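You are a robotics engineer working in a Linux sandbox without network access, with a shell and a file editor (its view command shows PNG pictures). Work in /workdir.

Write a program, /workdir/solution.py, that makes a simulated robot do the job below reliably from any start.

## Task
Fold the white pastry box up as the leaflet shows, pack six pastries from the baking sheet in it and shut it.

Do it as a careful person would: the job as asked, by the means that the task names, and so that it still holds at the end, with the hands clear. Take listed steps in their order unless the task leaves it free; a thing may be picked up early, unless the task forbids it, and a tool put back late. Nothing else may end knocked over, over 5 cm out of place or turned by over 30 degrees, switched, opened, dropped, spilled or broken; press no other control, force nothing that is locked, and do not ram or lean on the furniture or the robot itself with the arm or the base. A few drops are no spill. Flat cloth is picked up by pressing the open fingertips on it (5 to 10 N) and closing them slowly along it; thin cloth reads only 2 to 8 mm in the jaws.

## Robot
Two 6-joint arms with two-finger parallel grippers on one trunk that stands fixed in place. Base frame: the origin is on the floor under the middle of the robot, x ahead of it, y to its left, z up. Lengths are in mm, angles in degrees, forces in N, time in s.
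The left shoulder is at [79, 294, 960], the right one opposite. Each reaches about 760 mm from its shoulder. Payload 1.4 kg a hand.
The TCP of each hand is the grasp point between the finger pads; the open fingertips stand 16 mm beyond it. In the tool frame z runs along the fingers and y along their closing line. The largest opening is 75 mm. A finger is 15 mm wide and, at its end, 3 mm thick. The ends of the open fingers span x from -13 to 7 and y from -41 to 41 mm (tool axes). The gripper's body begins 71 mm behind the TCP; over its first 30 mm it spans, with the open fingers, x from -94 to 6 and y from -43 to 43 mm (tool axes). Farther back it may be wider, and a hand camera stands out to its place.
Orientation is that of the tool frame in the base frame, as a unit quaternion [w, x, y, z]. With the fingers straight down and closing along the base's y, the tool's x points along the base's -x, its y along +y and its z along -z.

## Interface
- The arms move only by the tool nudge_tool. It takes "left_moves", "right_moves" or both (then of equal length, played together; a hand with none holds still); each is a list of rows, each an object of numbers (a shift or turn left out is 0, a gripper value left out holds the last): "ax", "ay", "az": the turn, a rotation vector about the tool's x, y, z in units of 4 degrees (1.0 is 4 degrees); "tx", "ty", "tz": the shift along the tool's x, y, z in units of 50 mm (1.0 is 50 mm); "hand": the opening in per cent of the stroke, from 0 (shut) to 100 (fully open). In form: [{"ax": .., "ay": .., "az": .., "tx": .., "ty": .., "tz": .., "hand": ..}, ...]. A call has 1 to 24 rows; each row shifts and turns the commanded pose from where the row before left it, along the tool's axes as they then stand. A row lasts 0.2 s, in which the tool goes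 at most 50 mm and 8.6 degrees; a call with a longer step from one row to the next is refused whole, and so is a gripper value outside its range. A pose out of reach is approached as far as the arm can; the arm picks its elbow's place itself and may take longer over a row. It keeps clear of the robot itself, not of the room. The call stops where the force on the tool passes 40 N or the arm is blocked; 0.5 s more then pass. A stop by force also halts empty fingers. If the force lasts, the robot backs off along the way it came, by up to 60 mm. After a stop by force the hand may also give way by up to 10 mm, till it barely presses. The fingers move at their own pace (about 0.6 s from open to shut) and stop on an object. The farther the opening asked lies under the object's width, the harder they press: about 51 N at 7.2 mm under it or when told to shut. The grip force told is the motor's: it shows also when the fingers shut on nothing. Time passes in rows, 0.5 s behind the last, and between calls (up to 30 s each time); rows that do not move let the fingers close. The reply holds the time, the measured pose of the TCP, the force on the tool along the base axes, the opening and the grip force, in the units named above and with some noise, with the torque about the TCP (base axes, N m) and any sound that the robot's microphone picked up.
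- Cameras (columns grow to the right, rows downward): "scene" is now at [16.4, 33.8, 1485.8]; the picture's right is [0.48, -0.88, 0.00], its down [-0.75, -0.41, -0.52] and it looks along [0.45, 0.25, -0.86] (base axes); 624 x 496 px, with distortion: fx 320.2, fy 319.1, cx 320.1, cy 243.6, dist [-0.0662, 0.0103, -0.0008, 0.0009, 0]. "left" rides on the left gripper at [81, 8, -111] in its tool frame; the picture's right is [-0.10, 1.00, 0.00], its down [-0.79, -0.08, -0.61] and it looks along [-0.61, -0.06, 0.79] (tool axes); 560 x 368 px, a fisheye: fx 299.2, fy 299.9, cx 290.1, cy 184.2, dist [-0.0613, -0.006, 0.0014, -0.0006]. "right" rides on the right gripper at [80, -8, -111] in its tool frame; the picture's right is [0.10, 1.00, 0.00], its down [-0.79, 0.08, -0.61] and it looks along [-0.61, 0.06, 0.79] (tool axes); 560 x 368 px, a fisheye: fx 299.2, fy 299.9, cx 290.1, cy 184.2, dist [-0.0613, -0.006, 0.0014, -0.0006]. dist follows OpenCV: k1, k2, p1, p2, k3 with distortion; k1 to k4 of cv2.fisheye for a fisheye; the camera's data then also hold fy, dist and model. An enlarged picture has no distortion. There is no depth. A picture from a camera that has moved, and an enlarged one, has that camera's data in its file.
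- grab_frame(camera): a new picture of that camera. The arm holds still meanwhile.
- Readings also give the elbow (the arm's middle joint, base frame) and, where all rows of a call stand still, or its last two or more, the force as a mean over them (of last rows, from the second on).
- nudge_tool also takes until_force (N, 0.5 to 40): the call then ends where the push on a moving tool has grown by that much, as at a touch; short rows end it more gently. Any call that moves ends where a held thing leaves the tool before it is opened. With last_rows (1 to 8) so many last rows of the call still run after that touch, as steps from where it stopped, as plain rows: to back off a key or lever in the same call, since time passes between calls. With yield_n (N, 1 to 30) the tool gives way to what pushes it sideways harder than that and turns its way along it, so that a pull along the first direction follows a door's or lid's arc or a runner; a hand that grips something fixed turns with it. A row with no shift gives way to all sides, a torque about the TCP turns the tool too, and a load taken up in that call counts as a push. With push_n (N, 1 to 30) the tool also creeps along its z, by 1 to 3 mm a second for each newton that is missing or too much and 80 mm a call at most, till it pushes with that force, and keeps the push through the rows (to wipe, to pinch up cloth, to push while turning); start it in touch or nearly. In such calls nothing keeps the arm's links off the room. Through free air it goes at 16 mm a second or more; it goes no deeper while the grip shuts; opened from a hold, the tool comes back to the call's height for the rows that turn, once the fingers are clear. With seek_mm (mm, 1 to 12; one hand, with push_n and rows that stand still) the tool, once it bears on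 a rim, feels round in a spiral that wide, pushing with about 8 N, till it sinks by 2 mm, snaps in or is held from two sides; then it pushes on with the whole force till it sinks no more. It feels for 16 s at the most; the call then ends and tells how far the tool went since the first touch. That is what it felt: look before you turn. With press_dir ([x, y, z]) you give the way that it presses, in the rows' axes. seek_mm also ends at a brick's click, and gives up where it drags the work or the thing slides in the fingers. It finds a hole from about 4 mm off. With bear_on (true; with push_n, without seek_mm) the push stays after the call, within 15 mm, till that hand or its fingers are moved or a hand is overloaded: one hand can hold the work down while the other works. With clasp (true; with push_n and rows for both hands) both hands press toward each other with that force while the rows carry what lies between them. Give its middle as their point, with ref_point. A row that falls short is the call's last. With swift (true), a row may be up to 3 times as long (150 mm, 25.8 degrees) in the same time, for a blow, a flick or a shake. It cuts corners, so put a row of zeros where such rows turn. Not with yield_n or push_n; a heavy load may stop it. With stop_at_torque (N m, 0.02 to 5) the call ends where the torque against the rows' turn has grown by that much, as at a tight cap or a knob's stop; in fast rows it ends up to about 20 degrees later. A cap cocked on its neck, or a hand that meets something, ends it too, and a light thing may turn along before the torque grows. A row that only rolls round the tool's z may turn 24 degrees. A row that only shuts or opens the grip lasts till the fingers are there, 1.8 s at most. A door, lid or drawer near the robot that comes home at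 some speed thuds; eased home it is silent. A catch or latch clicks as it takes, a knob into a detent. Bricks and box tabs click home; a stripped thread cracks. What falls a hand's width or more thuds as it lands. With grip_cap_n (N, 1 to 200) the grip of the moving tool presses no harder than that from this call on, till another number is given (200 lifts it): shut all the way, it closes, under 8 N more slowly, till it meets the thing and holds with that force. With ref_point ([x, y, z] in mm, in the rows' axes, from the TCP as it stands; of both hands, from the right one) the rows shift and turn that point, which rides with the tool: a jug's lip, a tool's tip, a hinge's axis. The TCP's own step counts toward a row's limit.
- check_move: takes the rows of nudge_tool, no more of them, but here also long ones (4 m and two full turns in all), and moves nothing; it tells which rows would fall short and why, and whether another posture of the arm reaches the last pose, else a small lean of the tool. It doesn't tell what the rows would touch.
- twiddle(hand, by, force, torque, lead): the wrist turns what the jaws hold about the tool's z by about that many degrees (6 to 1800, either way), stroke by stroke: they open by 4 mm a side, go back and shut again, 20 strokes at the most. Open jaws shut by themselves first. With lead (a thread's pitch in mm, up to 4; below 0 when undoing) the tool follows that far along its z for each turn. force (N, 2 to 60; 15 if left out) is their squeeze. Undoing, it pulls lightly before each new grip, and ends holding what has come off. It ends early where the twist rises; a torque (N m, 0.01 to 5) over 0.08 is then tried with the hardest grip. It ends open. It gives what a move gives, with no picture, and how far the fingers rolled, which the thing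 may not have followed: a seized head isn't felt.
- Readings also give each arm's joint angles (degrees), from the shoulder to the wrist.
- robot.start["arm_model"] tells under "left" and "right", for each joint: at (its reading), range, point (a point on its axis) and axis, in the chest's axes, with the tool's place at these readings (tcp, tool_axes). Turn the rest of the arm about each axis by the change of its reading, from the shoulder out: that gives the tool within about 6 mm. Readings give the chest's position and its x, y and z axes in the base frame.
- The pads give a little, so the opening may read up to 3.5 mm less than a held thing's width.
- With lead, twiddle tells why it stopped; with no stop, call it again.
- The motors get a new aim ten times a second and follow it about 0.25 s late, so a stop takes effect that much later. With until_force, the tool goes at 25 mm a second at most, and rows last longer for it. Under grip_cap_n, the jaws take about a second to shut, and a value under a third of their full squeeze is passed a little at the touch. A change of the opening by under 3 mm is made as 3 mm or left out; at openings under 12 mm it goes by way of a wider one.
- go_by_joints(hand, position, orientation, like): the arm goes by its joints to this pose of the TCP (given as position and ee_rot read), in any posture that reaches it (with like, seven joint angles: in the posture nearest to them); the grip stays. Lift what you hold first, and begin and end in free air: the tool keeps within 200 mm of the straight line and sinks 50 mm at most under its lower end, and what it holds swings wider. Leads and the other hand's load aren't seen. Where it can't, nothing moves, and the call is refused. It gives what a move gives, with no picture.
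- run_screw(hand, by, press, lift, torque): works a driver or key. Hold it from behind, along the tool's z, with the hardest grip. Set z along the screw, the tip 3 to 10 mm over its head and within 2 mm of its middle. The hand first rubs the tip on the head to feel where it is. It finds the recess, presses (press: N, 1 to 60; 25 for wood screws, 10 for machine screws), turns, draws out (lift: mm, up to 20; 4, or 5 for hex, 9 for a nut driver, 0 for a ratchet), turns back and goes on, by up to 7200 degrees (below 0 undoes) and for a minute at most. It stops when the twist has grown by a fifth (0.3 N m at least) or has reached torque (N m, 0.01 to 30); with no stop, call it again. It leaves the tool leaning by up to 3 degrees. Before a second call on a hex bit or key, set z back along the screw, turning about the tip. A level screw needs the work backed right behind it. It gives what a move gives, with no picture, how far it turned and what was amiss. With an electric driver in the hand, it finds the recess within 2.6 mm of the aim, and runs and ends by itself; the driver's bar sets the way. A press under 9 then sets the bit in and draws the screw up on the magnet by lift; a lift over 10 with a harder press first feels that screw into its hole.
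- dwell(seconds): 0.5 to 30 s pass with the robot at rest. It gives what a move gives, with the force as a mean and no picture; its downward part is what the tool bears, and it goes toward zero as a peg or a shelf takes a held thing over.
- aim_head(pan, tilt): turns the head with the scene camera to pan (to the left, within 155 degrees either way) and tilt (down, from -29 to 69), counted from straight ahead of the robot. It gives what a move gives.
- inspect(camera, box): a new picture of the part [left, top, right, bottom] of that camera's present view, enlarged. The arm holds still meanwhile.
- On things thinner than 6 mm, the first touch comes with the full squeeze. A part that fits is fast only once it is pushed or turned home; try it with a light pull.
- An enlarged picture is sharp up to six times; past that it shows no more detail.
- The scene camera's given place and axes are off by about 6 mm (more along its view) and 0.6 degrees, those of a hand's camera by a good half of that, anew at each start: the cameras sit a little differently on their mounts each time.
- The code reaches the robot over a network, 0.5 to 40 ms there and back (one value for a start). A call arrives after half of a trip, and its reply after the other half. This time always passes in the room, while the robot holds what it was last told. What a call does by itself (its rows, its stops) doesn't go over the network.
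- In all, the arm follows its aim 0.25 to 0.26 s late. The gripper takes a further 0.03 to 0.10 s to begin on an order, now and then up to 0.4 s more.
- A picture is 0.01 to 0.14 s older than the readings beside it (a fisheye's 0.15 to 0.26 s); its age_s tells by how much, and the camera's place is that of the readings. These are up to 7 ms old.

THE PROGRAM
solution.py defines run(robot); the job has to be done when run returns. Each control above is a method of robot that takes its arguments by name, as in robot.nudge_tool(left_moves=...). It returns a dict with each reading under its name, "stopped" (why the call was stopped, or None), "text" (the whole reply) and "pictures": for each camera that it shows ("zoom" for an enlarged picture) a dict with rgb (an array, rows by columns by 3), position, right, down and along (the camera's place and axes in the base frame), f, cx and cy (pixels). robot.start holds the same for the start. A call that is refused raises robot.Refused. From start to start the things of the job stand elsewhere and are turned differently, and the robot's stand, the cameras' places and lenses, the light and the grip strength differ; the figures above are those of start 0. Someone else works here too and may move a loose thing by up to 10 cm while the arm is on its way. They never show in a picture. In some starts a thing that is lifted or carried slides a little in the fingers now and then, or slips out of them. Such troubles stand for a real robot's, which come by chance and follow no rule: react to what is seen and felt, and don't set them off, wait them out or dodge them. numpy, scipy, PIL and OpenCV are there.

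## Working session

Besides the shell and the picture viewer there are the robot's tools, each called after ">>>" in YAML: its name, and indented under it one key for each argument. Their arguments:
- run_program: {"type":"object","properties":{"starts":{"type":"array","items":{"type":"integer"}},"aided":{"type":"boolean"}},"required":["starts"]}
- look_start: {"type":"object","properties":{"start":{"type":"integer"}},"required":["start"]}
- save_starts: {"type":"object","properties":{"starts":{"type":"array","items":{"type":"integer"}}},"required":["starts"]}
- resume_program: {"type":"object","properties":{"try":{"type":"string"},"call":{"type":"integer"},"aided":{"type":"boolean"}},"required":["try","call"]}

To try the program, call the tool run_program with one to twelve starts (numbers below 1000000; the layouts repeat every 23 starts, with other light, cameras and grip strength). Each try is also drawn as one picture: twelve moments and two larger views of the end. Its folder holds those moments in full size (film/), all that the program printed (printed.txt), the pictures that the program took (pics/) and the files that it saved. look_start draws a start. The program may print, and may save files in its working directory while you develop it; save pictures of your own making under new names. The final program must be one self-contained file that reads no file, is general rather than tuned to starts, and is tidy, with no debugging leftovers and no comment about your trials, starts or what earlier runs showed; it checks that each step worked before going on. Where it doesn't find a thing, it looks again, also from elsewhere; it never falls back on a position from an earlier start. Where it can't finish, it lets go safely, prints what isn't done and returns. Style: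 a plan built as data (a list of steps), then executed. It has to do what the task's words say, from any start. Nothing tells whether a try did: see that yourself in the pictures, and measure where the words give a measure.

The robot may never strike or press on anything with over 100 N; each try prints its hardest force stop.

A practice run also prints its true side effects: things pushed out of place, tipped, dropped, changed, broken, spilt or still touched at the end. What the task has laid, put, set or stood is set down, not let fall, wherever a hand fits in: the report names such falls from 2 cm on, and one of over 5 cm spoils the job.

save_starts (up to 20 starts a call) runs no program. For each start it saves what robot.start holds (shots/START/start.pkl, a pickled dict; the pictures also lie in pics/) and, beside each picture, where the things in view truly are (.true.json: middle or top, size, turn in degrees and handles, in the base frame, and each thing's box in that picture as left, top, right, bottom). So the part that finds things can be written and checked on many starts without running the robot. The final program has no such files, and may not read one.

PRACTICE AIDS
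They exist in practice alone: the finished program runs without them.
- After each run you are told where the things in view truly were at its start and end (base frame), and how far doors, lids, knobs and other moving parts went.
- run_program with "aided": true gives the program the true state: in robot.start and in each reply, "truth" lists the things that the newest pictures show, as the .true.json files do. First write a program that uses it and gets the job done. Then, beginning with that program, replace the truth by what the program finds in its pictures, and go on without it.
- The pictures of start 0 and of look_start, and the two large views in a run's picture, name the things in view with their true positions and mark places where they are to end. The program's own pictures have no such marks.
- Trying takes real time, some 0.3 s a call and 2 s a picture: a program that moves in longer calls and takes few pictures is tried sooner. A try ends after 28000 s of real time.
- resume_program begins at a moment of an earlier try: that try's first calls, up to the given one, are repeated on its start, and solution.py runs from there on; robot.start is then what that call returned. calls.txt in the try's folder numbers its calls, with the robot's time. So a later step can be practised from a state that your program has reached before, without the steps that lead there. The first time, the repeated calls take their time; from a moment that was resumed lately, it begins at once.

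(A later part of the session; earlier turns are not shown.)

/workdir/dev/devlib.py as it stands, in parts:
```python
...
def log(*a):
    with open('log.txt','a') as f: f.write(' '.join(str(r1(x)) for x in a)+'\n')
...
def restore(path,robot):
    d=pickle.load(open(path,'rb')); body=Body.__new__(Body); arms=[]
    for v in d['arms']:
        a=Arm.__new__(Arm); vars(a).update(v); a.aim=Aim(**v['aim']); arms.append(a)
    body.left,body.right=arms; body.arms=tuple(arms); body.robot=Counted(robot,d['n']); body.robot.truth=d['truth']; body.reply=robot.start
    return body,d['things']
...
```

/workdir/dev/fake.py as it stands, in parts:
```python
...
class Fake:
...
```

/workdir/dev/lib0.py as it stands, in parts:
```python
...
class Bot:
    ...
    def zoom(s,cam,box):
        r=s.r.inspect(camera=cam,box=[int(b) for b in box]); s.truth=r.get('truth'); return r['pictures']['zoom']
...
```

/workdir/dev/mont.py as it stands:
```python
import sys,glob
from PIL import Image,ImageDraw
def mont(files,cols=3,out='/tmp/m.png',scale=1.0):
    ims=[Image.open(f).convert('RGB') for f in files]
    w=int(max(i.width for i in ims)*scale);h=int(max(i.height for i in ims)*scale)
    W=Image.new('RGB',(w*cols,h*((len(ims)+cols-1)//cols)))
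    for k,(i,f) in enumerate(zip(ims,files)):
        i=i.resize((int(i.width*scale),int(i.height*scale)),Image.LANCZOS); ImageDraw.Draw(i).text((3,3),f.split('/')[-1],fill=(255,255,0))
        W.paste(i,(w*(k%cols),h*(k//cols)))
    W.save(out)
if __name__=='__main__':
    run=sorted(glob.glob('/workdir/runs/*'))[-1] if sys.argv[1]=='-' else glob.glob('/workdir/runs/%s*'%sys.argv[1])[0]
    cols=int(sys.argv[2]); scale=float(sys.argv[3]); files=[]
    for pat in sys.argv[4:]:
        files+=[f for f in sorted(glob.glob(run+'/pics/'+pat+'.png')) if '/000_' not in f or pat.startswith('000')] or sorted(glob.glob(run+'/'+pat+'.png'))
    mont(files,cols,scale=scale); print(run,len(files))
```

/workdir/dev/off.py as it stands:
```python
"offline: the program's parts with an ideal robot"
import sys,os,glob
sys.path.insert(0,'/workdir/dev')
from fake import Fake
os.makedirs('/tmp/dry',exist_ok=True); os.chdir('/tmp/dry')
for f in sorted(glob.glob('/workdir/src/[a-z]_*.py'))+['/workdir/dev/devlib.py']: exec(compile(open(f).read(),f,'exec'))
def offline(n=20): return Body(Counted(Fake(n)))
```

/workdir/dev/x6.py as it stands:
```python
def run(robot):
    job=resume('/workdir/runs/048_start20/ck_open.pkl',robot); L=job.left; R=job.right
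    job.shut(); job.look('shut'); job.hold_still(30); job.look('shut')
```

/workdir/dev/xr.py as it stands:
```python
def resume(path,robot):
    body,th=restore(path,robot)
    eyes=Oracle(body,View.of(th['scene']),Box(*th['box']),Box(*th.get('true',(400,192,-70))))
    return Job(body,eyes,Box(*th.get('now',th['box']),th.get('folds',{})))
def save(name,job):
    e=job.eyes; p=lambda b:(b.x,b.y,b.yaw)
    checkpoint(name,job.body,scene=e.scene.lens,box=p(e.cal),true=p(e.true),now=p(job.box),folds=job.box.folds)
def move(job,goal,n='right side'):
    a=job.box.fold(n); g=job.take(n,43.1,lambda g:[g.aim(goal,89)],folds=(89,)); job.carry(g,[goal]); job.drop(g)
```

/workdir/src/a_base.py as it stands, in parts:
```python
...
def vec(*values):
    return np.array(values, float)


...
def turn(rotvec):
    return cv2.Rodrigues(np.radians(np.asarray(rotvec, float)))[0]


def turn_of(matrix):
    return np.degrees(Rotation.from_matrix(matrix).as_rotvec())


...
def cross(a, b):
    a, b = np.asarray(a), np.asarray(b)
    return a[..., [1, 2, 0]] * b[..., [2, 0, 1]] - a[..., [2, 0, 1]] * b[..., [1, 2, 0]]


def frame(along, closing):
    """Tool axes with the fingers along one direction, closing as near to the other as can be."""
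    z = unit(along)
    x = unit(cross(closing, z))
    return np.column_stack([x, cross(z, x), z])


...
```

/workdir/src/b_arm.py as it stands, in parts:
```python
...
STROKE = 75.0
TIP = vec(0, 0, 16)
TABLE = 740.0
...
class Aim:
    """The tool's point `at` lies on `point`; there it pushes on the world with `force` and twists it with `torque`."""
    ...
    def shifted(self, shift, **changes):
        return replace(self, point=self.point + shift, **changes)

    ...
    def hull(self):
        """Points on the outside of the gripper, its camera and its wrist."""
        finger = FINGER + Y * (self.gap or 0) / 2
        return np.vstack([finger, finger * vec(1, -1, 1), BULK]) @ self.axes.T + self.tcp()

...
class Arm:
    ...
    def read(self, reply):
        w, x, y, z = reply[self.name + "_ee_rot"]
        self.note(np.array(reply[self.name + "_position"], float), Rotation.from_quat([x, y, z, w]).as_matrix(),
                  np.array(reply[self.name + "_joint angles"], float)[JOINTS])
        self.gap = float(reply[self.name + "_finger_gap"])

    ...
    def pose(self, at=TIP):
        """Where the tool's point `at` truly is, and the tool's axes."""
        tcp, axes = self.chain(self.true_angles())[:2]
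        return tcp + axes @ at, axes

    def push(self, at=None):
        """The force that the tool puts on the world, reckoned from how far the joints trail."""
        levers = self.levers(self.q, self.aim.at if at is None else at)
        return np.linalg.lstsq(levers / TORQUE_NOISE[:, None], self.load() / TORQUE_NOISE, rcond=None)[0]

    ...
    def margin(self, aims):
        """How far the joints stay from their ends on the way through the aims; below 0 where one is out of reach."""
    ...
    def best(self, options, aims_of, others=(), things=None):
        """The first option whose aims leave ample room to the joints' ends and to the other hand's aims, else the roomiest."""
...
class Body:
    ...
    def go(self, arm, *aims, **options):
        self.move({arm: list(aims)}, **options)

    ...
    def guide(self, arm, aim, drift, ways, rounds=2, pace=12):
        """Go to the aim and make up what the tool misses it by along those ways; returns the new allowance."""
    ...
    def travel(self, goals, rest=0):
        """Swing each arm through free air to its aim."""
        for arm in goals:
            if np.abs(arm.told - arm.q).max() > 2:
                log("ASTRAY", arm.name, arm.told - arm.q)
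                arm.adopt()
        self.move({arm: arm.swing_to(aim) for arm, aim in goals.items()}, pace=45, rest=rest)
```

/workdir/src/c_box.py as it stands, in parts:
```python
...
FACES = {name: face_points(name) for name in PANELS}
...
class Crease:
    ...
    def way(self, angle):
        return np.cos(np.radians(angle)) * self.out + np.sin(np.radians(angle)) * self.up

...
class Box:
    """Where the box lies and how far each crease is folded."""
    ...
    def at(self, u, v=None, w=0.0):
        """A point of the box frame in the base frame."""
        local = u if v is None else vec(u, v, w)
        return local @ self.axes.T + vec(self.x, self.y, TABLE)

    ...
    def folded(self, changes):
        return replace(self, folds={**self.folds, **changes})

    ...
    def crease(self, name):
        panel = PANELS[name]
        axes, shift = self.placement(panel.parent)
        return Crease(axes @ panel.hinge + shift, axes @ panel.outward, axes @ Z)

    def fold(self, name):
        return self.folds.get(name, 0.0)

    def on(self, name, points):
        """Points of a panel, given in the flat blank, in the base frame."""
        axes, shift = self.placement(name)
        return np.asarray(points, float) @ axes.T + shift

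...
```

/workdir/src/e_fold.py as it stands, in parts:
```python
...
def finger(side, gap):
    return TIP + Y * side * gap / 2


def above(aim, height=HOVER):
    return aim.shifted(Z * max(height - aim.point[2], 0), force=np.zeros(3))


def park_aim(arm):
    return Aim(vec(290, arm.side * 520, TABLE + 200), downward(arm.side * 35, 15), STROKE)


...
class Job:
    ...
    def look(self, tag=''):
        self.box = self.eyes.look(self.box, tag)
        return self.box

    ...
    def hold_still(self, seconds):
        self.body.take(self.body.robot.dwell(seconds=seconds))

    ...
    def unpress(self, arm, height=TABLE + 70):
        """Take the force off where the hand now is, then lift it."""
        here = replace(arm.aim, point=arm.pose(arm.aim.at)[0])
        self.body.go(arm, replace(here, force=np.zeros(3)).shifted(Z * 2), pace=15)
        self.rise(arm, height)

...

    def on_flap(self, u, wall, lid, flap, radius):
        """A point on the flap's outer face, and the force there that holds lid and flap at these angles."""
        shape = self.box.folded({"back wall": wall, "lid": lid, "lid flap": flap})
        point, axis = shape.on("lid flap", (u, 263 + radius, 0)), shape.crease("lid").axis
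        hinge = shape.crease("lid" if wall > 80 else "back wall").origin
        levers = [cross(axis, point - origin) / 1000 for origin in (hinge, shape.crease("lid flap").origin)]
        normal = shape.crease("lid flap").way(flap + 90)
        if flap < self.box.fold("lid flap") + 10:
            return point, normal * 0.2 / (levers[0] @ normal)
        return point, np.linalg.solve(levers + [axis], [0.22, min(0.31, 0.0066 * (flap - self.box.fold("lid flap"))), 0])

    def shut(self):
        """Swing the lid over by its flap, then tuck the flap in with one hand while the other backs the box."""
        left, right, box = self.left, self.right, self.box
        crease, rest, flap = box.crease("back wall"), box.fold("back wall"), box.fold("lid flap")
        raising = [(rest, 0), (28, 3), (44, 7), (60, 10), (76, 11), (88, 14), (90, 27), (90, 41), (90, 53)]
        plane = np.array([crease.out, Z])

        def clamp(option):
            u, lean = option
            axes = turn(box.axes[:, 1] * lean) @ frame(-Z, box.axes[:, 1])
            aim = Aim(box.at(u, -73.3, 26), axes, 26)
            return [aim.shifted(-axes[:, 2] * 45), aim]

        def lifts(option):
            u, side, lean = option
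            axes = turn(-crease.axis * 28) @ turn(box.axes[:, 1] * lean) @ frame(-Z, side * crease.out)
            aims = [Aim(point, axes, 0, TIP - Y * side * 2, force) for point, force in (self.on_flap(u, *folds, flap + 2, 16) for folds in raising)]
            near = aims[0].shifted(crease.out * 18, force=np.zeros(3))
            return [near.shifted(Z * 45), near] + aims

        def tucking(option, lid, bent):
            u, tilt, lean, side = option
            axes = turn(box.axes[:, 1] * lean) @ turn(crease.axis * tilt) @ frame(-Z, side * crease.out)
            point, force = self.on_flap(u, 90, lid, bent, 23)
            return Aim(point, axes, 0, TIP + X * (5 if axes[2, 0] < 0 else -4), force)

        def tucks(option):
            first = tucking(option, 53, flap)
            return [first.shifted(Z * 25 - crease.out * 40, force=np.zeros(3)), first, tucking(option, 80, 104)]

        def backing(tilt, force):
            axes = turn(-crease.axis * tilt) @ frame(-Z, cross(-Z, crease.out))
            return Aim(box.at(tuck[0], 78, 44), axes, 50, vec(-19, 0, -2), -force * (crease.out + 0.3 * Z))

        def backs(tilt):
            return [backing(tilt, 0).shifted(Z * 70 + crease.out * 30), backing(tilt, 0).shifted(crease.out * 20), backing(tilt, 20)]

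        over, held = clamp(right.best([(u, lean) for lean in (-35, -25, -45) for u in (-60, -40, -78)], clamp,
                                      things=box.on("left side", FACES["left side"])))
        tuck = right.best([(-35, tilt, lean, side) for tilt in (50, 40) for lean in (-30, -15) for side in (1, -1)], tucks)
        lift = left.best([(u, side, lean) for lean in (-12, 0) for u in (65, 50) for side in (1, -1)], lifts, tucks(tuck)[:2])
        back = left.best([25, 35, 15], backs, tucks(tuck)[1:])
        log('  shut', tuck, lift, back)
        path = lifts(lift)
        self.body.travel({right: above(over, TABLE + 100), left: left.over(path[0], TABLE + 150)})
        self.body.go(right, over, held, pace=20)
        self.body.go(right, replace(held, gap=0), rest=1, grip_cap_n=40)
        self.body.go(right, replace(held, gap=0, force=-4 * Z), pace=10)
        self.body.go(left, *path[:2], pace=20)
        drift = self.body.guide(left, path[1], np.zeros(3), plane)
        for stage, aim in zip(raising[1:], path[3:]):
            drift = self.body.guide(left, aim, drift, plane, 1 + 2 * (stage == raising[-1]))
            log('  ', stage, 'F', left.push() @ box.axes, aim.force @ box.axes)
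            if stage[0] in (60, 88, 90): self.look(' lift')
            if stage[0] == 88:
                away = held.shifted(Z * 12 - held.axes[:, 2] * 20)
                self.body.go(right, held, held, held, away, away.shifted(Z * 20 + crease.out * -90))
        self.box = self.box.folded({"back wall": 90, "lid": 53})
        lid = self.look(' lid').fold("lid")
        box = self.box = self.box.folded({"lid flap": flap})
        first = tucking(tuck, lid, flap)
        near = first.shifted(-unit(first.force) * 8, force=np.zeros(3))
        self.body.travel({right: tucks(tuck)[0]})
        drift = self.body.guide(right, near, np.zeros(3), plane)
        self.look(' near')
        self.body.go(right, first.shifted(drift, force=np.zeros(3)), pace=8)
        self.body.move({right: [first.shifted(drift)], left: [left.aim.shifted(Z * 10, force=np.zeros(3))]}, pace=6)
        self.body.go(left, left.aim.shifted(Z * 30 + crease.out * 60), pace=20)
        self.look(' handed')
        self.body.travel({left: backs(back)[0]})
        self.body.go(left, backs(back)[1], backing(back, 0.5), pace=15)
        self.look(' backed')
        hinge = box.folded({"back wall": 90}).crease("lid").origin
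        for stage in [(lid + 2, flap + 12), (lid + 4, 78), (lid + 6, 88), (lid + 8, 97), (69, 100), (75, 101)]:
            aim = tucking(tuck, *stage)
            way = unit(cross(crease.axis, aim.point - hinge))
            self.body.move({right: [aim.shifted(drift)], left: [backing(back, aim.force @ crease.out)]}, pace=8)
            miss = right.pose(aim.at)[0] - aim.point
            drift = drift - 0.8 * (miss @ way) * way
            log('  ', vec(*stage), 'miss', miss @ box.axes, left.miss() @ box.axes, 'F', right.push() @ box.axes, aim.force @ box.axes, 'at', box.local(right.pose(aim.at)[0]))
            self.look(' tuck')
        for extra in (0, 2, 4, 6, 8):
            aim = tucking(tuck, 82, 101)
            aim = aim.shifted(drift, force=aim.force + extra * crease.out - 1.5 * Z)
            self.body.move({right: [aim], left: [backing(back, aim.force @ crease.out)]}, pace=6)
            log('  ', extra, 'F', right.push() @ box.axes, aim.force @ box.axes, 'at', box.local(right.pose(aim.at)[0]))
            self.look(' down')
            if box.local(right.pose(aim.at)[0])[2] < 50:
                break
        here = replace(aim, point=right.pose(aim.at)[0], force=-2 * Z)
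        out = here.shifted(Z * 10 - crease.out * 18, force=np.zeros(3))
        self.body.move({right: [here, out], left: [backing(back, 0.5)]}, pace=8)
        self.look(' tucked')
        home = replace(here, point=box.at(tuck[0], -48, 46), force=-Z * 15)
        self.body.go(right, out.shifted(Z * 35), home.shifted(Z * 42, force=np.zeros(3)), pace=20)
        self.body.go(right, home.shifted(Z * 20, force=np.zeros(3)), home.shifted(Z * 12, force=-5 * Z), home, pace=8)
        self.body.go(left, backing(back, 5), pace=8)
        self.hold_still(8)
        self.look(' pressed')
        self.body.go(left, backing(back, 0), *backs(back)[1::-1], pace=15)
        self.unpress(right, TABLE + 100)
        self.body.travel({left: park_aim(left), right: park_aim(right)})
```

View /tmp/m.png

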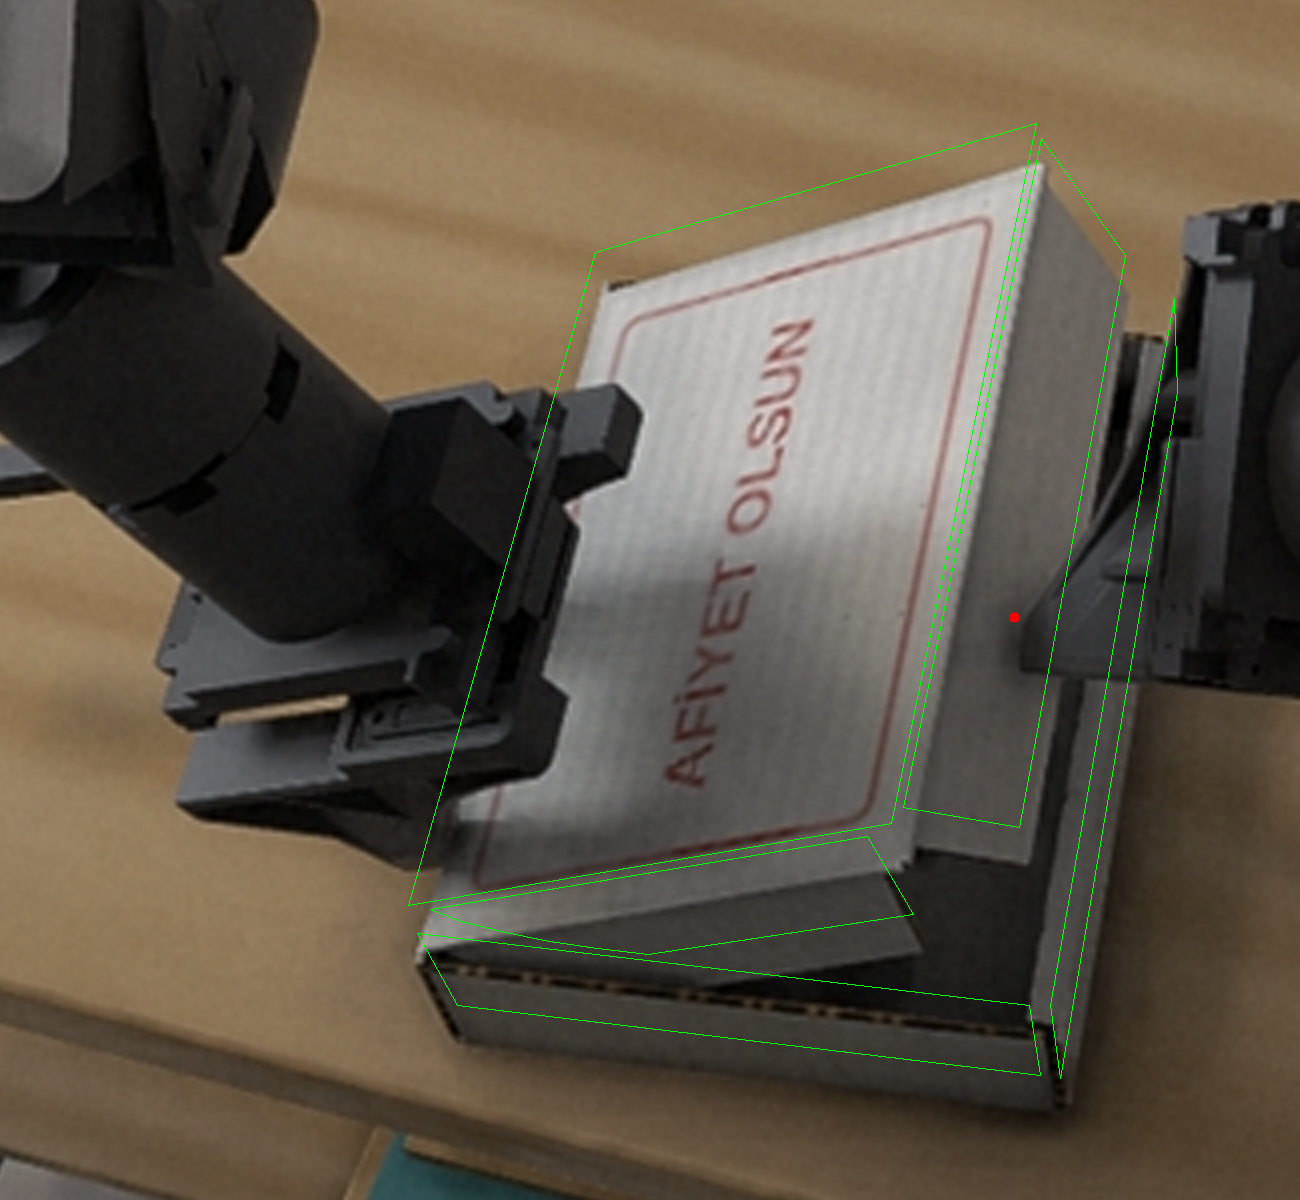

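```bash
cd /workdir; cat > dev/f12.py <<'E'
exec(open('/workdir/dev/off.py').read())
b=offline(); L,R=b.arms; left,right=L,R
F={'right side':89,'left side':89,'front wall':90,'wall top':90,'inner wall':90,'back wall':17,'lid flap':58,'left lid wing':92,'right lid wing':92}
for e in('right front ear','left front ear','right back ear','left back ear'): F[e]=89
def dist(a,b): return round(cKDTree(a.hull()).query(b.hull())[0].min())
for pose in((410,235,8),(410,200,0)):
  box=Box(*pose,F); self=job=Job(b,None,box); crease=box.crease("back wall")
  def astride(u,lean,lid,s,t,gap,force=0):
    shape=box.folded({'back wall':90,'lid':lid}); axes=turn(box.axes[:,1]*lean)@turn(crease.axis*t)@frame(-Z,crease.out)
    return Aim(shape.on('lid',(u,119.9+s,0)),axes,gap,finger(1,gap)+X*5,-force*shape.crease('lid').way(lid))
  def lift(u,tilt,lean,lid):
    axes = turn(-crease.axis * tilt) @ turn(box.axes[:, 1] * lean) @ frame(-Z, crease.out); p,f=self.on_flap(u,90,lid,60,16)
    return Aim(p,axes,0,TIP-Y*2,f)
  def back(u,tilt,kind):
    if kind=='ramp': return Aim(box.at(u,78,44),turn(-crease.axis*tilt)@frame(-Z,cross(-Z,crease.out)),50,vec(-19,0,-2),-14*crease.out)
    if kind=='tips': return Aim(box.at(u,78,32),turn(-crease.axis*tilt)@frame(-Z,cross(-Z,crease.out)),50,TIP-X*4,-14*crease.out)
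    return Aim(box.at(u,78,44),turn(-crease.axis*tilt)@frame(-Z,crease.out),0,vec(0,-9,-20),-14*crease.out)
  print(pose)
  for u,lean in((-35,-15),(-35,-25),(-55,-25),(-55,-35)):
    P=[astride(u,lean,56,118,25,75),astride(u,lean,69,110,-4,75),astride(u,lean,69,82,-4,65,14),astride(u,lean,80,82,7,65,14),astride(u,lean,91,82,-8,70)]
    print(' R',u,lean,[round(R.margin([p])) for p in P])
    print('   lift',{(t,l):(dist(P[0],lift(70,t,l,56)),round(L.margin([lift(70,t,l,56)]))) for t in(28,40,50) for l in(-12,0)})
    print('   back',{(k,t):(min(dist(p,back(u,t,k)) for p in P[1:]),round(L.margin([back(u,t,k)]))) for k,t in(('ramp',25),('ramp',33),('tips',45),('tips',55),('side',18))})
E
python3 dev/f12.py
```

```text
(410, 235, 8)
 R -35 -15 [46, -1, -1, -1, -1]
   lift {(28, -12): (11, 51), (28, 0): (25, 30), (40, -12): (14, 51), (40, 0): (27, 35), (50, -12): (17, 41), (50, 0): (34, 38)}
   back {('ramp', 25): (13, 26), ('ramp', 33): (21, 20), ('tips', 45): (43, 11), ('tips', 55): (61, 0), ('side', 18): (34, 56)}
 R -35 -25 [61, -1, -1, 23, -1]
   lift {(28, -12): (15, 51), (28, 0): (21, 30), (40, -12): (22, 51), (40, 0): (33, 35), (50, -12): (33, 41), (50, 0): (50, 38)}
   back {('ramp', 25): (13, 26), ('ramp', 33): (23, 20), ('tips', 45): (43, 11), ('tips', 55): (61, 0), ('side', 18): (35, 56)}
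 R -55 -25 [64, -1, -1, 38, -1]
   lift {(28, -12): (16, 51), (28, 0): (17, 30), (40, -12): (18, 51), (40, 0): (31, 35), (50, -12): (29, 41), (50, 0): (48, 38)}
   back {('ramp', 25): (13, 25), ('ramp', 33): (23, 20), ('tips', 45): (43, 10), ('tips', 55): (61, -1), ('side', 18): (35, 55)}
 R -55 -35 [77, 34, -1, 56, -1]
   lift {(28, -12): (9, 51), (28, 0): (14, 30), (40, -12): (17, 51), (40, 0): (32, 35), (50, -12): (32, 41), (50, 0): (50, 38)}
   back {('ramp', 25): (8, 25), ('ramp', 33): (21, 20), ('tips', 45): (43, 10), ('tips', 55): (60, -1), ('side', 18): (35, 55)}
(410, 200, 0)
 R -35 -15 [56, -1, -1, 21, -1]
   lift {(28, -12): (11, 49), (28, 0): (25, 27), (40, -12): (14, 50), (40, 0): (27, 31), (50, -12): (17, 40), (50, 0): (34, 33)}
   back {('ramp', 25): (13, 23), ('ramp', 33): (21, 18), ('tips', 45): (43, 9), ('tips', 55): (61, -1), ('side', 18): (34, 52)}
 R -35 -25 [68, 14, -1, 42, -1]
   lift {(28, -12): (15, 49), (28, 0): (21, 27), (40, -12): (22, 50), (40, 0): (33, 31), (50, -12): (33, 40), (50, 0): (50, 33)}
   back {('ramp', 25): (13, 23), ('ramp', 33): (23, 18), ('tips', 45): (43, 9), ('tips', 55): (61, -1), ('side', 18): (35, 52)}
 R -55 -25 [69, 20, -1, 44, -1]
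   lift {(28, -12): (16, 49), (28, 0): (17, 27), (40, -12): (18, 50), (40, 0): (31, 31), (50, -12): (29, 40), (50, 0): (48, 33)}
   back {('ramp', 25): (13, 23), ('ramp', 33): (23, 17), ('tips', 45): (43, 7), ('tips', 55): (61, -1), ('side', 18): (35, 55)}
 R -55 -35 [74, 33, -1, 57, 19]
   lift {(28, -12): (9, 49), (28, 0): (14, 27), (40, -12): (17, 50), (40, 0): (32, 31), (50, -12): (32, 40), (50, 0): (50, 33)}
   back {('ramp', 25): (8, 23), ('ramp', 33): (21, 17), ('tips', 45): (43, 7), ('tips', 55): (60, -1), ('side', 18): (35, 55)}
```

```bash
cd /workdir; python3 - <<'E'
s=open('src/e_fold.py').read()
i=s.index('    def on_flap(')
s=s[:i]+'''    def shut(self):
        """Swing the lid over by its flap, then tuck the flap in with one hand while the other backs the box."""
        left, right, box = self.left, self.right, self.box
        crease, rest, flap = box.crease("back wall"), box.fold("back wall"), box.fold("lid flap")
        back, across = crease.out, crease.axis
        raising = [(rest, 0, 28), (28, 3, 28), (44, 7, 28), (60, 10, 28), (76, 11, 28), (88, 14, 32), (90, 28, 38), (90, 43, 44), (90, 57, 46)]
        plane = np.array([back, Z])

        def tool(tilt, lean):
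            return turn(across * tilt) @ turn(back * lean) @ frame(-Z, back)

        def clamp(option):
            aim = Aim(box.at(option[0], -73.3, 26), tool(0, option[1]), 26)
            return [aim.shifted(-aim.axes[:, 2] * 45), aim]

        def lifts(u):
            aims = []
            for wall, lid, tilt in raising:
                shape = box.folded({"back wall": wall, "lid": lid, "lid flap": flap + 2})
                point, normal = shape.on("lid flap", (u, 278, 0)), shape.crease("lid flap").way(flap + 92)
                lever = cross(across, point - shape.crease("lid" if wall > 80 else "back wall").origin) @ normal
                aims.append(Aim(point, tool(-tilt, min(0, 1.2 * (tilt - 38))), 0, TIP - Y * 2, normal * 160 / lever))
            near = aims[0].shifted(back * 18, force=np.zeros(3))
            return [near.shifted(Z * 45), near] + aims

        def astride(option, lid, inside, tilt, gap, down=0.0, push=0.0):
            u, lean = option
            hinge = box.folded({"back wall": 90}).crease("lid")
            point = box.folded({"back wall": 90, "lid": lid}).on("lid", (u, 263 - inside, 0))
            axes, force = tool(tilt, lean), down * hinge.way(lid + 90) - push * hinge.way(lid)
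            return Aim(point, axes, gap, finger(1, gap) + X * 5, force, cross(-gap * axes[:, 1] / 1000, -push * hinge.way(lid)))

        def tucks(option):
            return [astride(option, 57, 25, 28, STROKE).shifted(Z * 35 - back * 25), astride(option, 57, 25, 28, STROKE, 2),
                    astride(option, 69, 38, 7, 45, 2, 12), astride(option, 91, 36, 18, STROKE, 12)]

        def backing(tilt, force):
            axes = turn(-across * tilt) @ frame(-Z, cross(-Z, back))
            return Aim(box.at(tuck[0], 78, 33), axes, 50, TIP - X * 4, -force * (back + 0.3 * Z))

        def backs(tilt):
            return [backing(tilt, 0).shifted(Z * 70 + back * 30), backing(tilt, 0).shifted(back * 20), backing(tilt, 16)]

        over, held = clamp(right.best([(u, lean) for lean in (-35, -25, -45) for u in (-60, -40, -78)], clamp,
                                      things=box.on("left side", FACES["left side"])))
        tuck = right.best([(u, lean) for lean in (-25, -35) for u in (-40, -55)], tucks)
        lift = left.best([70, 55], lifts, tucks(tuck)[:2])
        stop = left.best([42, 35], backs, tucks(tuck)[1:])
        log('  shut', tuck, lift, stop)
        path = lifts(lift)
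        self.body.travel({right: above(over, TABLE + 100), left: left.over(path[0], TABLE + 150)})
        self.body.go(right, over, held, pace=20)
        self.body.go(right, replace(held, gap=0), rest=1, grip_cap_n=40)
        self.body.go(right, replace(held, gap=0, force=-4 * Z), pace=10)
        self.body.go(left, *path[:2], pace=20)
        drift = self.body.guide(left, path[1], np.zeros(3), plane)
        for stage, aim in zip(raising[1:], path[3:]):
            drift = self.body.guide(left, aim, drift, plane, 1 + 2 * (stage == raising[-1]))
            if stage[0] == 88:
                away = held.shifted(Z * 12 - held.axes[:, 2] * 20)
                self.body.go(right, held, held, held, away, away.shifted(Z * 20 - back * 90))
        self.box = self.box.folded({"back wall": 90, "lid": 57})
        lid = self.look(' lid').fold("lid")
        box = self.box
        near = astride(tuck, lid - 4, 25, 28, STROKE)
        self.body.travel({right: tucks(tuck)[0]})
        drift = self.body.guide(right, near, np.zeros(3), plane)
        self.look(' near')
        self.body.go(right, astride(tuck, lid + 1, 25, 28, STROKE).shifted(drift), pace=8)
        self.body.move({right: [astride(tuck, lid + 1, 25, 28, STROKE, 1.5).shifted(drift)], left: [left.aim.shifted(Z * 10, force=np.zeros(3))]}, pace=6)
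        self.body.go(left, left.aim.shifted(Z * 30 + back * 60), pace=20)
        self.look(' handed')
        self.body.travel({left: backs(stop)[0]})
        self.body.go(left, backs(stop)[1], backing(stop, 0.5), pace=15)
        self.look(' backed')
        hinge = box.folded({"back wall": 90}).crease("lid")
        for stage in [(64, 25, 14, STROKE, 1.5, 0), (67, 30, 6, STROKE, 1.5, 0), (67, 30, 5, 58, 1.5, 1), (67, 34, 5, 50, 1, 3), (67, 38, 5, 45, 0.5, 6),
                      (68, 42, 6, 45, 0.5, 9), (72, 43, 10, 45, 0.5, 10), (77, 43, 14, 45, 1, 10), (82, 42, 18, 45, 2, 10)]:
            aim, way = astride(tuck, *stage), hinge.way(stage[0] + 90)
            self.body.move({right: [aim.shifted(drift)], left: [backing(stop, max(0.5, aim.force @ back))]}, pace=8, grip_cap_n=200)
            miss = right.pose(aim.at)[0] - aim.point
            drift = drift - 0.8 * (miss @ way) * way
            log('  ', vec(*stage), 'miss', vec(miss @ hinge.way(stage[0]), miss @ way), left.miss() @ box.axes, 'F', right.push() @ box.axes, aim.force @ box.axes, 'gap', right.gap,
                turn_of(right.pose()[1] @ aim.axes.T) @ across)
            self.look(' tuck')
        self.body.move({right: [astride(tuck, 82, 40, 18, 55, 3).shifted(drift)], left: [backing(stop, 0.5)]}, pace=8)
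        self.look(' let')
        self.body.go(right, *[astride(tuck, *stage).shifted(drift) for stage in ((82, 36, 18, STROKE, 3), (86, 36, 18, STROKE, 6), (91, 36, 18, STROKE, 14))], pace=8)
        self.body.go(left, backing(stop, 5), pace=8)
        self.hold_still(8)
        self.look(' pressed')
        self.body.go(left, backing(stop, 0), *backs(stop)[1::-1], pace=15)
        self.unpress(right, TABLE + 100)
        self.body.travel({left: park_aim(left), right: park_aim(right)})
'''
open('src/e_fold.py','w').write(s)
E
dev/mk xr.py x6.py && python3 dev/fake.py 20;grep -E '!!|shut|tuck \(' /tmp/dry/log.txt | cut -c1-200
```

```text
built
  shut (-40, -25) 55 35
Traceback (most recent call last):
  File "/workdir/dev/fake.py", line 70, in <module>
    t=time.time(); run(f); print('dry ok',f.calls,'calls',f.rows,'rows',round(f.r['time_s']),'s; cpu',round(time.time()-t,1))
                   ~~~^^^
  File "<string>", line 1298, in run
  File "<string>", line 1203, in shut
  File "<string>", line 388, in move
  File "<string>", line 282, in rows_to
Failed: the right hand cannot reach [368. 215. 830.]
```

```bash
cd /workdir; python3 - <<'E'
s=open('src/e_fold.py').read()
s=s.replace("[(u, lean) for lean in (-25, -35) for u in (-40, -55)], tucks","[(u, lean) for lean in (-36, -42) for u in (-55, -40)], tucks")
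s=s.replace("astride(option, 69, 38, 7, 45, 2, 12)","astride(option, 67, 38, 5, 45, 0.5, 10)")
s=s.replace("lift = left.best([70, 55], lifts, tucks(tuck)[:2])","lift = 70")
open('src/e_fold.py','w').write(s)
E
dev/mk xr.py x6.py && python3 dev/fake.py 20;grep -E '!!|shut|tuck \(' /tmp/dry/log.txt | cut -c1-200
```

```text
built
Traceback (most recent call last):
  File "/workdir/dev/fake.py", line 70, in <module>
    t=time.time(); run(f); print('dry ok',f.calls,'calls',f.rows,'rows',round(f.r['time_s']),'s; cpu',round(time.time()-t,1))
                   ~~~^^^
  File "<string>", line 1298, in run
  File "<string>", line 1169, in shut
  File "<string>", line 337, in best
Failed: the right hand cannot reach [357. 185. 885.]
```

```bash
cd /workdir; cat > dev/f12.py <<'E'
exec(open('/workdir/dev/off.py').read())
b,_=restore('/workdir/runs/048_start20/ck_open.pkl',Fake(20)); L,R=b.arms; left,right=L,R
F={'back wall':17,'lid flap':58}
for pose in((405,238,7.7),(380,210,10),(400,200,20),(400,150,10),(400,110,0)):
  box=Box(*pose,F); crease=box.crease("back wall"); back, across = crease.out, crease.axis
  def tool(tilt, lean): return turn(across * tilt) @ turn(back * lean) @ frame(-Z, back)
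  def astride(option, lid, inside, tilt, gap, down=0.0, push=0.0):
            u, lean = option
            hinge = box.folded({"back wall": 90}).crease("lid")
            point = box.folded({"back wall": 90, "lid": lid}).on("lid", (u, 263 - inside, 0))
            axes, force = tool(tilt, lean), down * hinge.way(lid + 90) - push * hinge.way(lid)
            return Aim(point, axes, gap, finger(1, gap) + X * 5, force, cross(-gap * axes[:, 1] / 1000, -push * hinge.way(lid)))
  print(pose)
  for o in((-40,-15),(-40,-25),(-55,-25),(-55,-36),(-55,-45)):
    print('  ',o,[round(R.margin([astride(o,*a)])) for a in((57,25,28,75,2),(67,30,6,75,1.5),(67,38,5,45,.5,10),(67,38,10,40,.5,10),(67,38,15,35,.5,10),(82,42,18,45,2,10),(91,36,18,75,12))])
E
python3 dev/f12.py
```

```text
(405, 238, 7.7)
   (-40, -15) [56, -1, -1, -1, 18, 44, 46]
   (-40, -25) [69, 35, -1, 38, 49, 61, 58]
   (-55, -25) [68, 38, 30, 42, 51, 63, 60]
   (-55, -36) [66, 53, -1, -1, -1, -1, -1]
   (-55, -45) [65, 55, -1, -1, -1, -1, -1]
(380, 210, 10)
   (-40, -15) [62, 30, 23, 34, 43, 55, 54]
   (-40, -25) [71, 46, 42, 50, 58, 69, 65]
   (-55, -25) [70, 47, -1, -1, -1, -1, -1]
   (-55, -36) [-1, -1, -1, -1, -1, -1, -1]
   (-55, -45) [-1, -1, -1, -1, -1, -1, -1]
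(400, 200, 20)
   (-40, -15) [54, 28, 20, 31, 39, 49, 49]
   (-40, -25) [71, 48, 46, 52, 58, 68, 64]
   (-55, -25) [73, 51, 49, 55, 61, 70, 67]
   (-55, -36) [71, 69, -1, -1, -1, 76, 71]
   (-55, -45) [63, 66, -1, -1, -1, -1, -1]
(400, 150, 10)
   (-40, -15) [65, 40, 37, 44, 51, 61, 60]
   (-40, -25) [72, 54, 52, 59, 65, 75, 72]
   (-55, -25) [68, 56, 54, 60, 67, 74, 69]
   (-55, -36) [58, 67, -1, -1, -1, -1, -1]
   (-55, -45) [51, 60, -1, -1, -1, -1, -1]
(400, 110, 0)
   (-40, -15) [70, 45, 43, 50, 57, 68, 66]
   (-40, -25) [61, 56, 54, 61, 67, 67, 61]
   (-55, -25) [58, 57, 55, 62, 65, 66, -1]
   (-55, -36) [-1, -1, -1, -1, -1, -1, -1]
   (-55, -45) [-1, -1, -1, -1, -1, -1, -1]
```

```bash
cd /workdir; python3 - <<'E'
s=open('src/e_fold.py').read()
s=s.replace("[(u, lean) for lean in (-36, -42) for u in (-55, -40)], tucks","[(u, lean) for lean in (-25, -15) for u in (-50, -40)], tucks")
s=s.replace("astride(option, 67, 38, 5, 45, 0.5, 10)","astride(option, 68, 38, 8, 42, 0.5, 10)")
s=s.replace("""[(64, 25, 14, STROKE, 1.5, 0), (67, 30, 6, STROKE, 1.5, 0), (67, 30, 5, 58, 1.5, 1), (67, 34, 5, 50, 1, 3), (67, 38, 5, 45, 0.5, 6),
                      (68, 42, 6, 45, 0.5, 9), (72, 43, 10, 45, 0.5, 10), (77, 43, 14, 45, 1, 10), (82, 42, 18, 45, 2, 10)]""",
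"""[(64, 25, 16, STROKE, 1.5, 0), (68, 25, 8, 60, 1.5, 0), (68, 27, 8, 48, 1.5, 1), (68, 31, 8, 42, 1, 3), (68, 36, 8, 42, 0.5, 6),
                      (68, 40, 8, 42, 0.5, 9), (72, 41, 11, 42, 0.5, 10), (77, 41, 15, 42, 1, 10), (82, 40, 18, 42, 2, 10)]""")
open('src/e_fold.py','w').write(s)
E
dev/mk xr.py x6.py && python3 dev/fake.py 20;grep -E '!!|shut|tuck \(' /tmp/dry/log.txt | cut -c1-200
```

```text
built
dry ok 42 calls 206 rows 62 s; cpu 0.5
  shut (-50, -25) 70 35
look shut
look shut
```

>>> resume_program:
  try: "048_start20"
  call: 381
  aided: true

```text
start 20: the program ran to its end; ended at 792 s after 64 calls; force stops 0; side effects: none; picture: runs/051_start20/film.png
truly, at the start (base frame, mm): white pastry box middle [400.0, 192.0, 741.0], turned -70.0 degrees; pastry middle [473.0, -276.0, 753.0], turned -50.0 degrees; white pastry box inside top [402.0, 192.0, 743.0], turned -70.0 degrees; pastry middle [435.0, -173.0, 753.0], turned -81.0 degrees; pastry middle [539.0, -135.0, 753.0], turned -74.0 degrees; pastry middle [468.0, -102.0, 753.0], turned 19.0 degrees; pastry middle [402.0, -243.0, 753.0], turned 92.0 degrees; pastry middle [506.0, -205.0, 753.0], turned 41.0 degrees; white pastry box inner wall middle [261.0, 142.0, 741.0], turned to -0.0 degrees (shut 90.0, open 0.0); white pastry box wall top middle [284.0, 150.0, 741.0], turned to -0.0 degrees (shut 90.0, open 0.0); white pastry box front wall middle [307.0, 159.0, 741.0], turned to -0.0 degrees (shut 90.0, open 0.0); white pastry box right front ear middle [347.0, 42.0, 741.0], turned to 0.0 degrees (shut 90.0, open 0.0); white pastry box right side middle [441.0, 76.0, 741.0], turned to 0.0 degrees (shut 90.0, open 0.0); white pastry box left front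 ear middle [264.0, 274.0, 741.0], turned to -0.0 degrees (shut 90.0, open 0.0); white pastry box left side middle [359.0, 308.0, 741.0], turned to 0.0 degrees (shut 90.0, open 0.0); white pastry box back wall middle [493.0, 225.0, 741.0], turned to -0.0 degrees (shut 90.0, open 0.0)
truly, at the end (base frame, mm): white pastry box middle [398.0, 235.0, 741.0], turned 9.0 degrees; pastry middle [473.0, -276.0, 753.0], turned -50.0 degrees; white pastry box inside top [398.0, 236.0, 743.0], turned 9.0 degrees; pastry middle [435.0, -173.0, 753.0], turned -81.0 degrees; pastry middle [539.0, -135.0, 753.0], turned -74.0 degrees; pastry middle [468.0, -102.0, 753.0], turned 19.0 degrees; pastry middle [402.0, -243.0, 753.0], turned 92.0 degrees; pastry middle [506.0, -205.0, 753.0], turned 41.0 degrees; white pastry box left back ear middle [311.0, 295.0, 763.0], turned to 89.2 degrees (shut 90.0, open 0.0); white pastry box back wall middle [386.0, 312.0, 763.0], turned to 86.0 degrees (shut 90.0, open 0.0); white pastry box right back ear middle [463.0, 320.0, 763.0], turned to 89.3 degrees (shut 90.0, open 0.0); white pastry box lid middle [397.0, 244.0, 798.0], turned to 83.5 degrees (shut 90.0, open 0.0); white pastry box left lid wing middle [302.0, 223.0, 782.0], turned to 89.9 degrees (shut 90.0, open 0.0); white pastry box left side middle [298.0, 219.0, 763.0], turned to 89.7 degrees (shut 90.0, open 0.0); white pastry box right lid wing middle [493.0, 253.0, 782.0], turned to 91.4 degrees (shut 90.0, open 0.0); white pastry box right side middle [499.0, 251.0, 763.0], turned to 90.0 degrees (shut 90.0, open 0.0)
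truly, parts that move: white pastry box inner wall turns from 90 (shut) to 0 (open) degrees: -0 at the start, -0 to 99.7 on the way, 86.9 at the end; white pastry box wall top turns from 90 (shut) to 0 (open) degrees: -0 at the start, -0 to 92.1 on the way, 92.1 at the end; white pastry box front wall turns from 90 (shut) to 0 (open) degrees: -0 at the start, -0 to 89.9 on the way, 89.3 at the end; white pastry box right front ear turns from 90 (shut) to 0 (open) degrees: 0 at the start, 0 to 0 on the way, 0 at the end; white pastry box right side turns from 90 (shut) to 0 (open) degrees: 0 at the start, 0 to 90 on the way, 90 at the end; white pastry box left front ear turns from 90 (shut) to 0 (open) degrees: -0 at the start, -0 to 89.5 on the way, 89.5 at the end; white pastry box left side turns from 90 (shut) to 0 (open) degrees: 0 at the start, 0 to 89.7 on the way, 89.7 at the end; white pastry box back wall turns from 90 (shut) to 0 (open) degrees: -0 at the start, -0 to 90.6 on the way, 86 at the end
```

```bash
cd /workdir; dev/lg 'rs|ls|rfe|rbe|lfe|lbe|fw|wt|iw|llw|rlw' | tail -36; cd dev; python3 mont.py - 6 0.45 '*_zoom'
```

```text
      miss [0.1 2. ] drift [0.4 1.5]
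      miss [-0.5 -0.4] drift [0.8 1.8]
      miss [ 1.5 -2.7] drift [-0.4  3.9]
      miss [ 1.2 -2.1] drift [-1.4  5.6]
      miss [1.2 1.6] drift [-2.4  4.3]
      miss [-1.8  1.3] drift [-0.9  3.3]
      miss [-1.1  1.9] drift [-0.   1.7]
      miss [ 0.3 -1.9] drift [-0.2  3.2]
[399 715s]  lid: [405.1 242.2   6.7] tilt 0 bw?=90 l=57 lf=60
      miss [3.7 6.6] drift [-2.9 -5.3]
      miss [-0.8 -2. ] drift [-2.3 -3.6]
[403 718s]  near: [405.  242.4   7. ] tilt 0 bw?=90 l=57 lf=60
[407 722s]  handed: [404.4 239.8   7.7] tilt 0 bw?=90 l=59 lf=54
[410 728s]  backed: [404.7 239.5   8. ] tilt 0 bw=91 l=59 lf=54
   [64.  25.  16.  75.   1.5  0. ] miss [3.7 3.9] [-5.  -1.7 -2.8] F [ 0.7  1.3 -2.5] [-0.  -0.7 -1.3] gap 74.7 -1.3
[412 730s]  tuck: [404.3 237.7   8.3] tilt 0 bw=91 l=66 lf=54
   [68.  25.   8.  60.   1.5  0. ] miss [ 6.7 -1.7] [-5.1 -1.8 -2.8] F [ 1.3  1.9 -3.5] [ 0.  -0.6 -1.4] gap 60.2 -1.4
[414 731s]  tuck: [404.4 234.2   9.2] tilt 0 bw=89 l=68 lf=50
   [68.  27.   8.  48.   1.5  1. ] miss [1.3 8.5] [-4.9 -1.4 -2.8] F [ 0.8  2.2 -1.5] [ 0.   0.4 -1.8] gap 48.3 -1.9
[416 732s]  tuck: [402.8 239.2   8.9] tilt 0 bw=90 l=74 lf=59
   [68. 31.  8. 42.  1.  3.] miss [ 5.  -0.9] [-4.4 -1.  -2. ] F [ 1.4  5.4 -2.9] [-0.   2.4 -2.1] gap 42.2 -2.1
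[418 733s]  tuck: [404.9 238.5   7.6] tilt 0 bw=89 l=71 lf=75
   [68.  36.   8.  42.   0.5  6. ] miss [ 3.7 -3.1] [-5.  -0.8 -2.3] F [ 1.1  8.1 -3.6] [-0.   5.4 -2.7] gap 42.4 -1.3
[420 734s]  tuck: [405.9 238.5   7.6] tilt 0 bw=89 l=70 lf=98
   [68.  40.   8.  42.   0.5  9. ] miss [ 2.7 -3.2] [-5.9 -1.1 -2.5] F [ 1.2 11.3 -4.9] [ 0.   8.2 -3.8] gap 42.6 -0.9
[422 735s]  tuck: [406.  238.5   7.6] tilt 0 bw=89 l=70 lf=116
   [72.  41.  11.  42.   0.5 10. ] miss [3.7 0.3] [-6.6 -1.  -3.2] F [ 0.7 12.4 -4.5] [ 0.   9.4 -3.6] gap 42.8 -1.2
[424 736s]  tuck: [405.9 238.5   7.6] tilt 0 bw=89 l=75 lf=115
   [77. 41. 15. 42.  1. 10.] miss [ 3.8 -0.9] [-8.5 -1.4 -3.7] F [ 1.1 12.9 -4.5] [-0.   9.5 -3.2] gap 42.6 -1.1
[426 737s]  tuck: [405.9 238.5   7.6] tilt 0 bw=90 l=79 lf=115
   [82. 40. 18. 42.  2. 10.] miss [ 2.1 -3. ] [-8.6 -1.1 -3.8] F [ 0.8 12.5 -4.7] [-0.   9.6 -3.4] gap 42.8 -0.4
[428 738s]  tuck: [405.9 238.5   7.6] tilt 0 bw=90 l=83 lf=114
[430 740s]  let: [405.8 233.5   7.6] tilt 1 bw=86 l=87 lf=95
[434 752s]  pressed: [407.6 225.5   8.1] tilt 0 bw=86 l=87 lf=96
[441 762s] shut: [403.8 228.2   8.1] tilt 0 bw=86 l=84 lf?=96
[445 792s] shut: [403.8 228.2   8.1] tilt 0 bw=86 l=84 lf?=96
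/workdir/runs/051_start20 22
```

```bash
cd /workdir/runs/051_start20; ls pics/*zoom.png | tail -14 | xargs -n1 basename | tr '\n' ' '; python3 - <<'E'
from PIL import Image
import glob
fs=sorted(glob.glob('pics/*zoom.png'))
ims=[Image.open(f).crop((170,90,480,400)).resize((620,620),Image.LANCZOS) for f in (fs[9],fs[12],fs[13],fs[14],fs[15],fs[16])]
W=Image.new('RGB',(1860,1240))
for i,m in enumerate(ims): W.paste(m,(620*(i%3),620*(i//3)))
W.save('/tmp/m.png')
E
```

```text
474_zoom.png 476_zoom.png 478_zoom.png 480_zoom.png 482_zoom.png 484_zoom.png 486_zoom.png 490_zoom.png 495_zoom.png 496_zoom.png 497_zoom.png 500_zoom.png 501_zoom.png 502_zoom.png 
```

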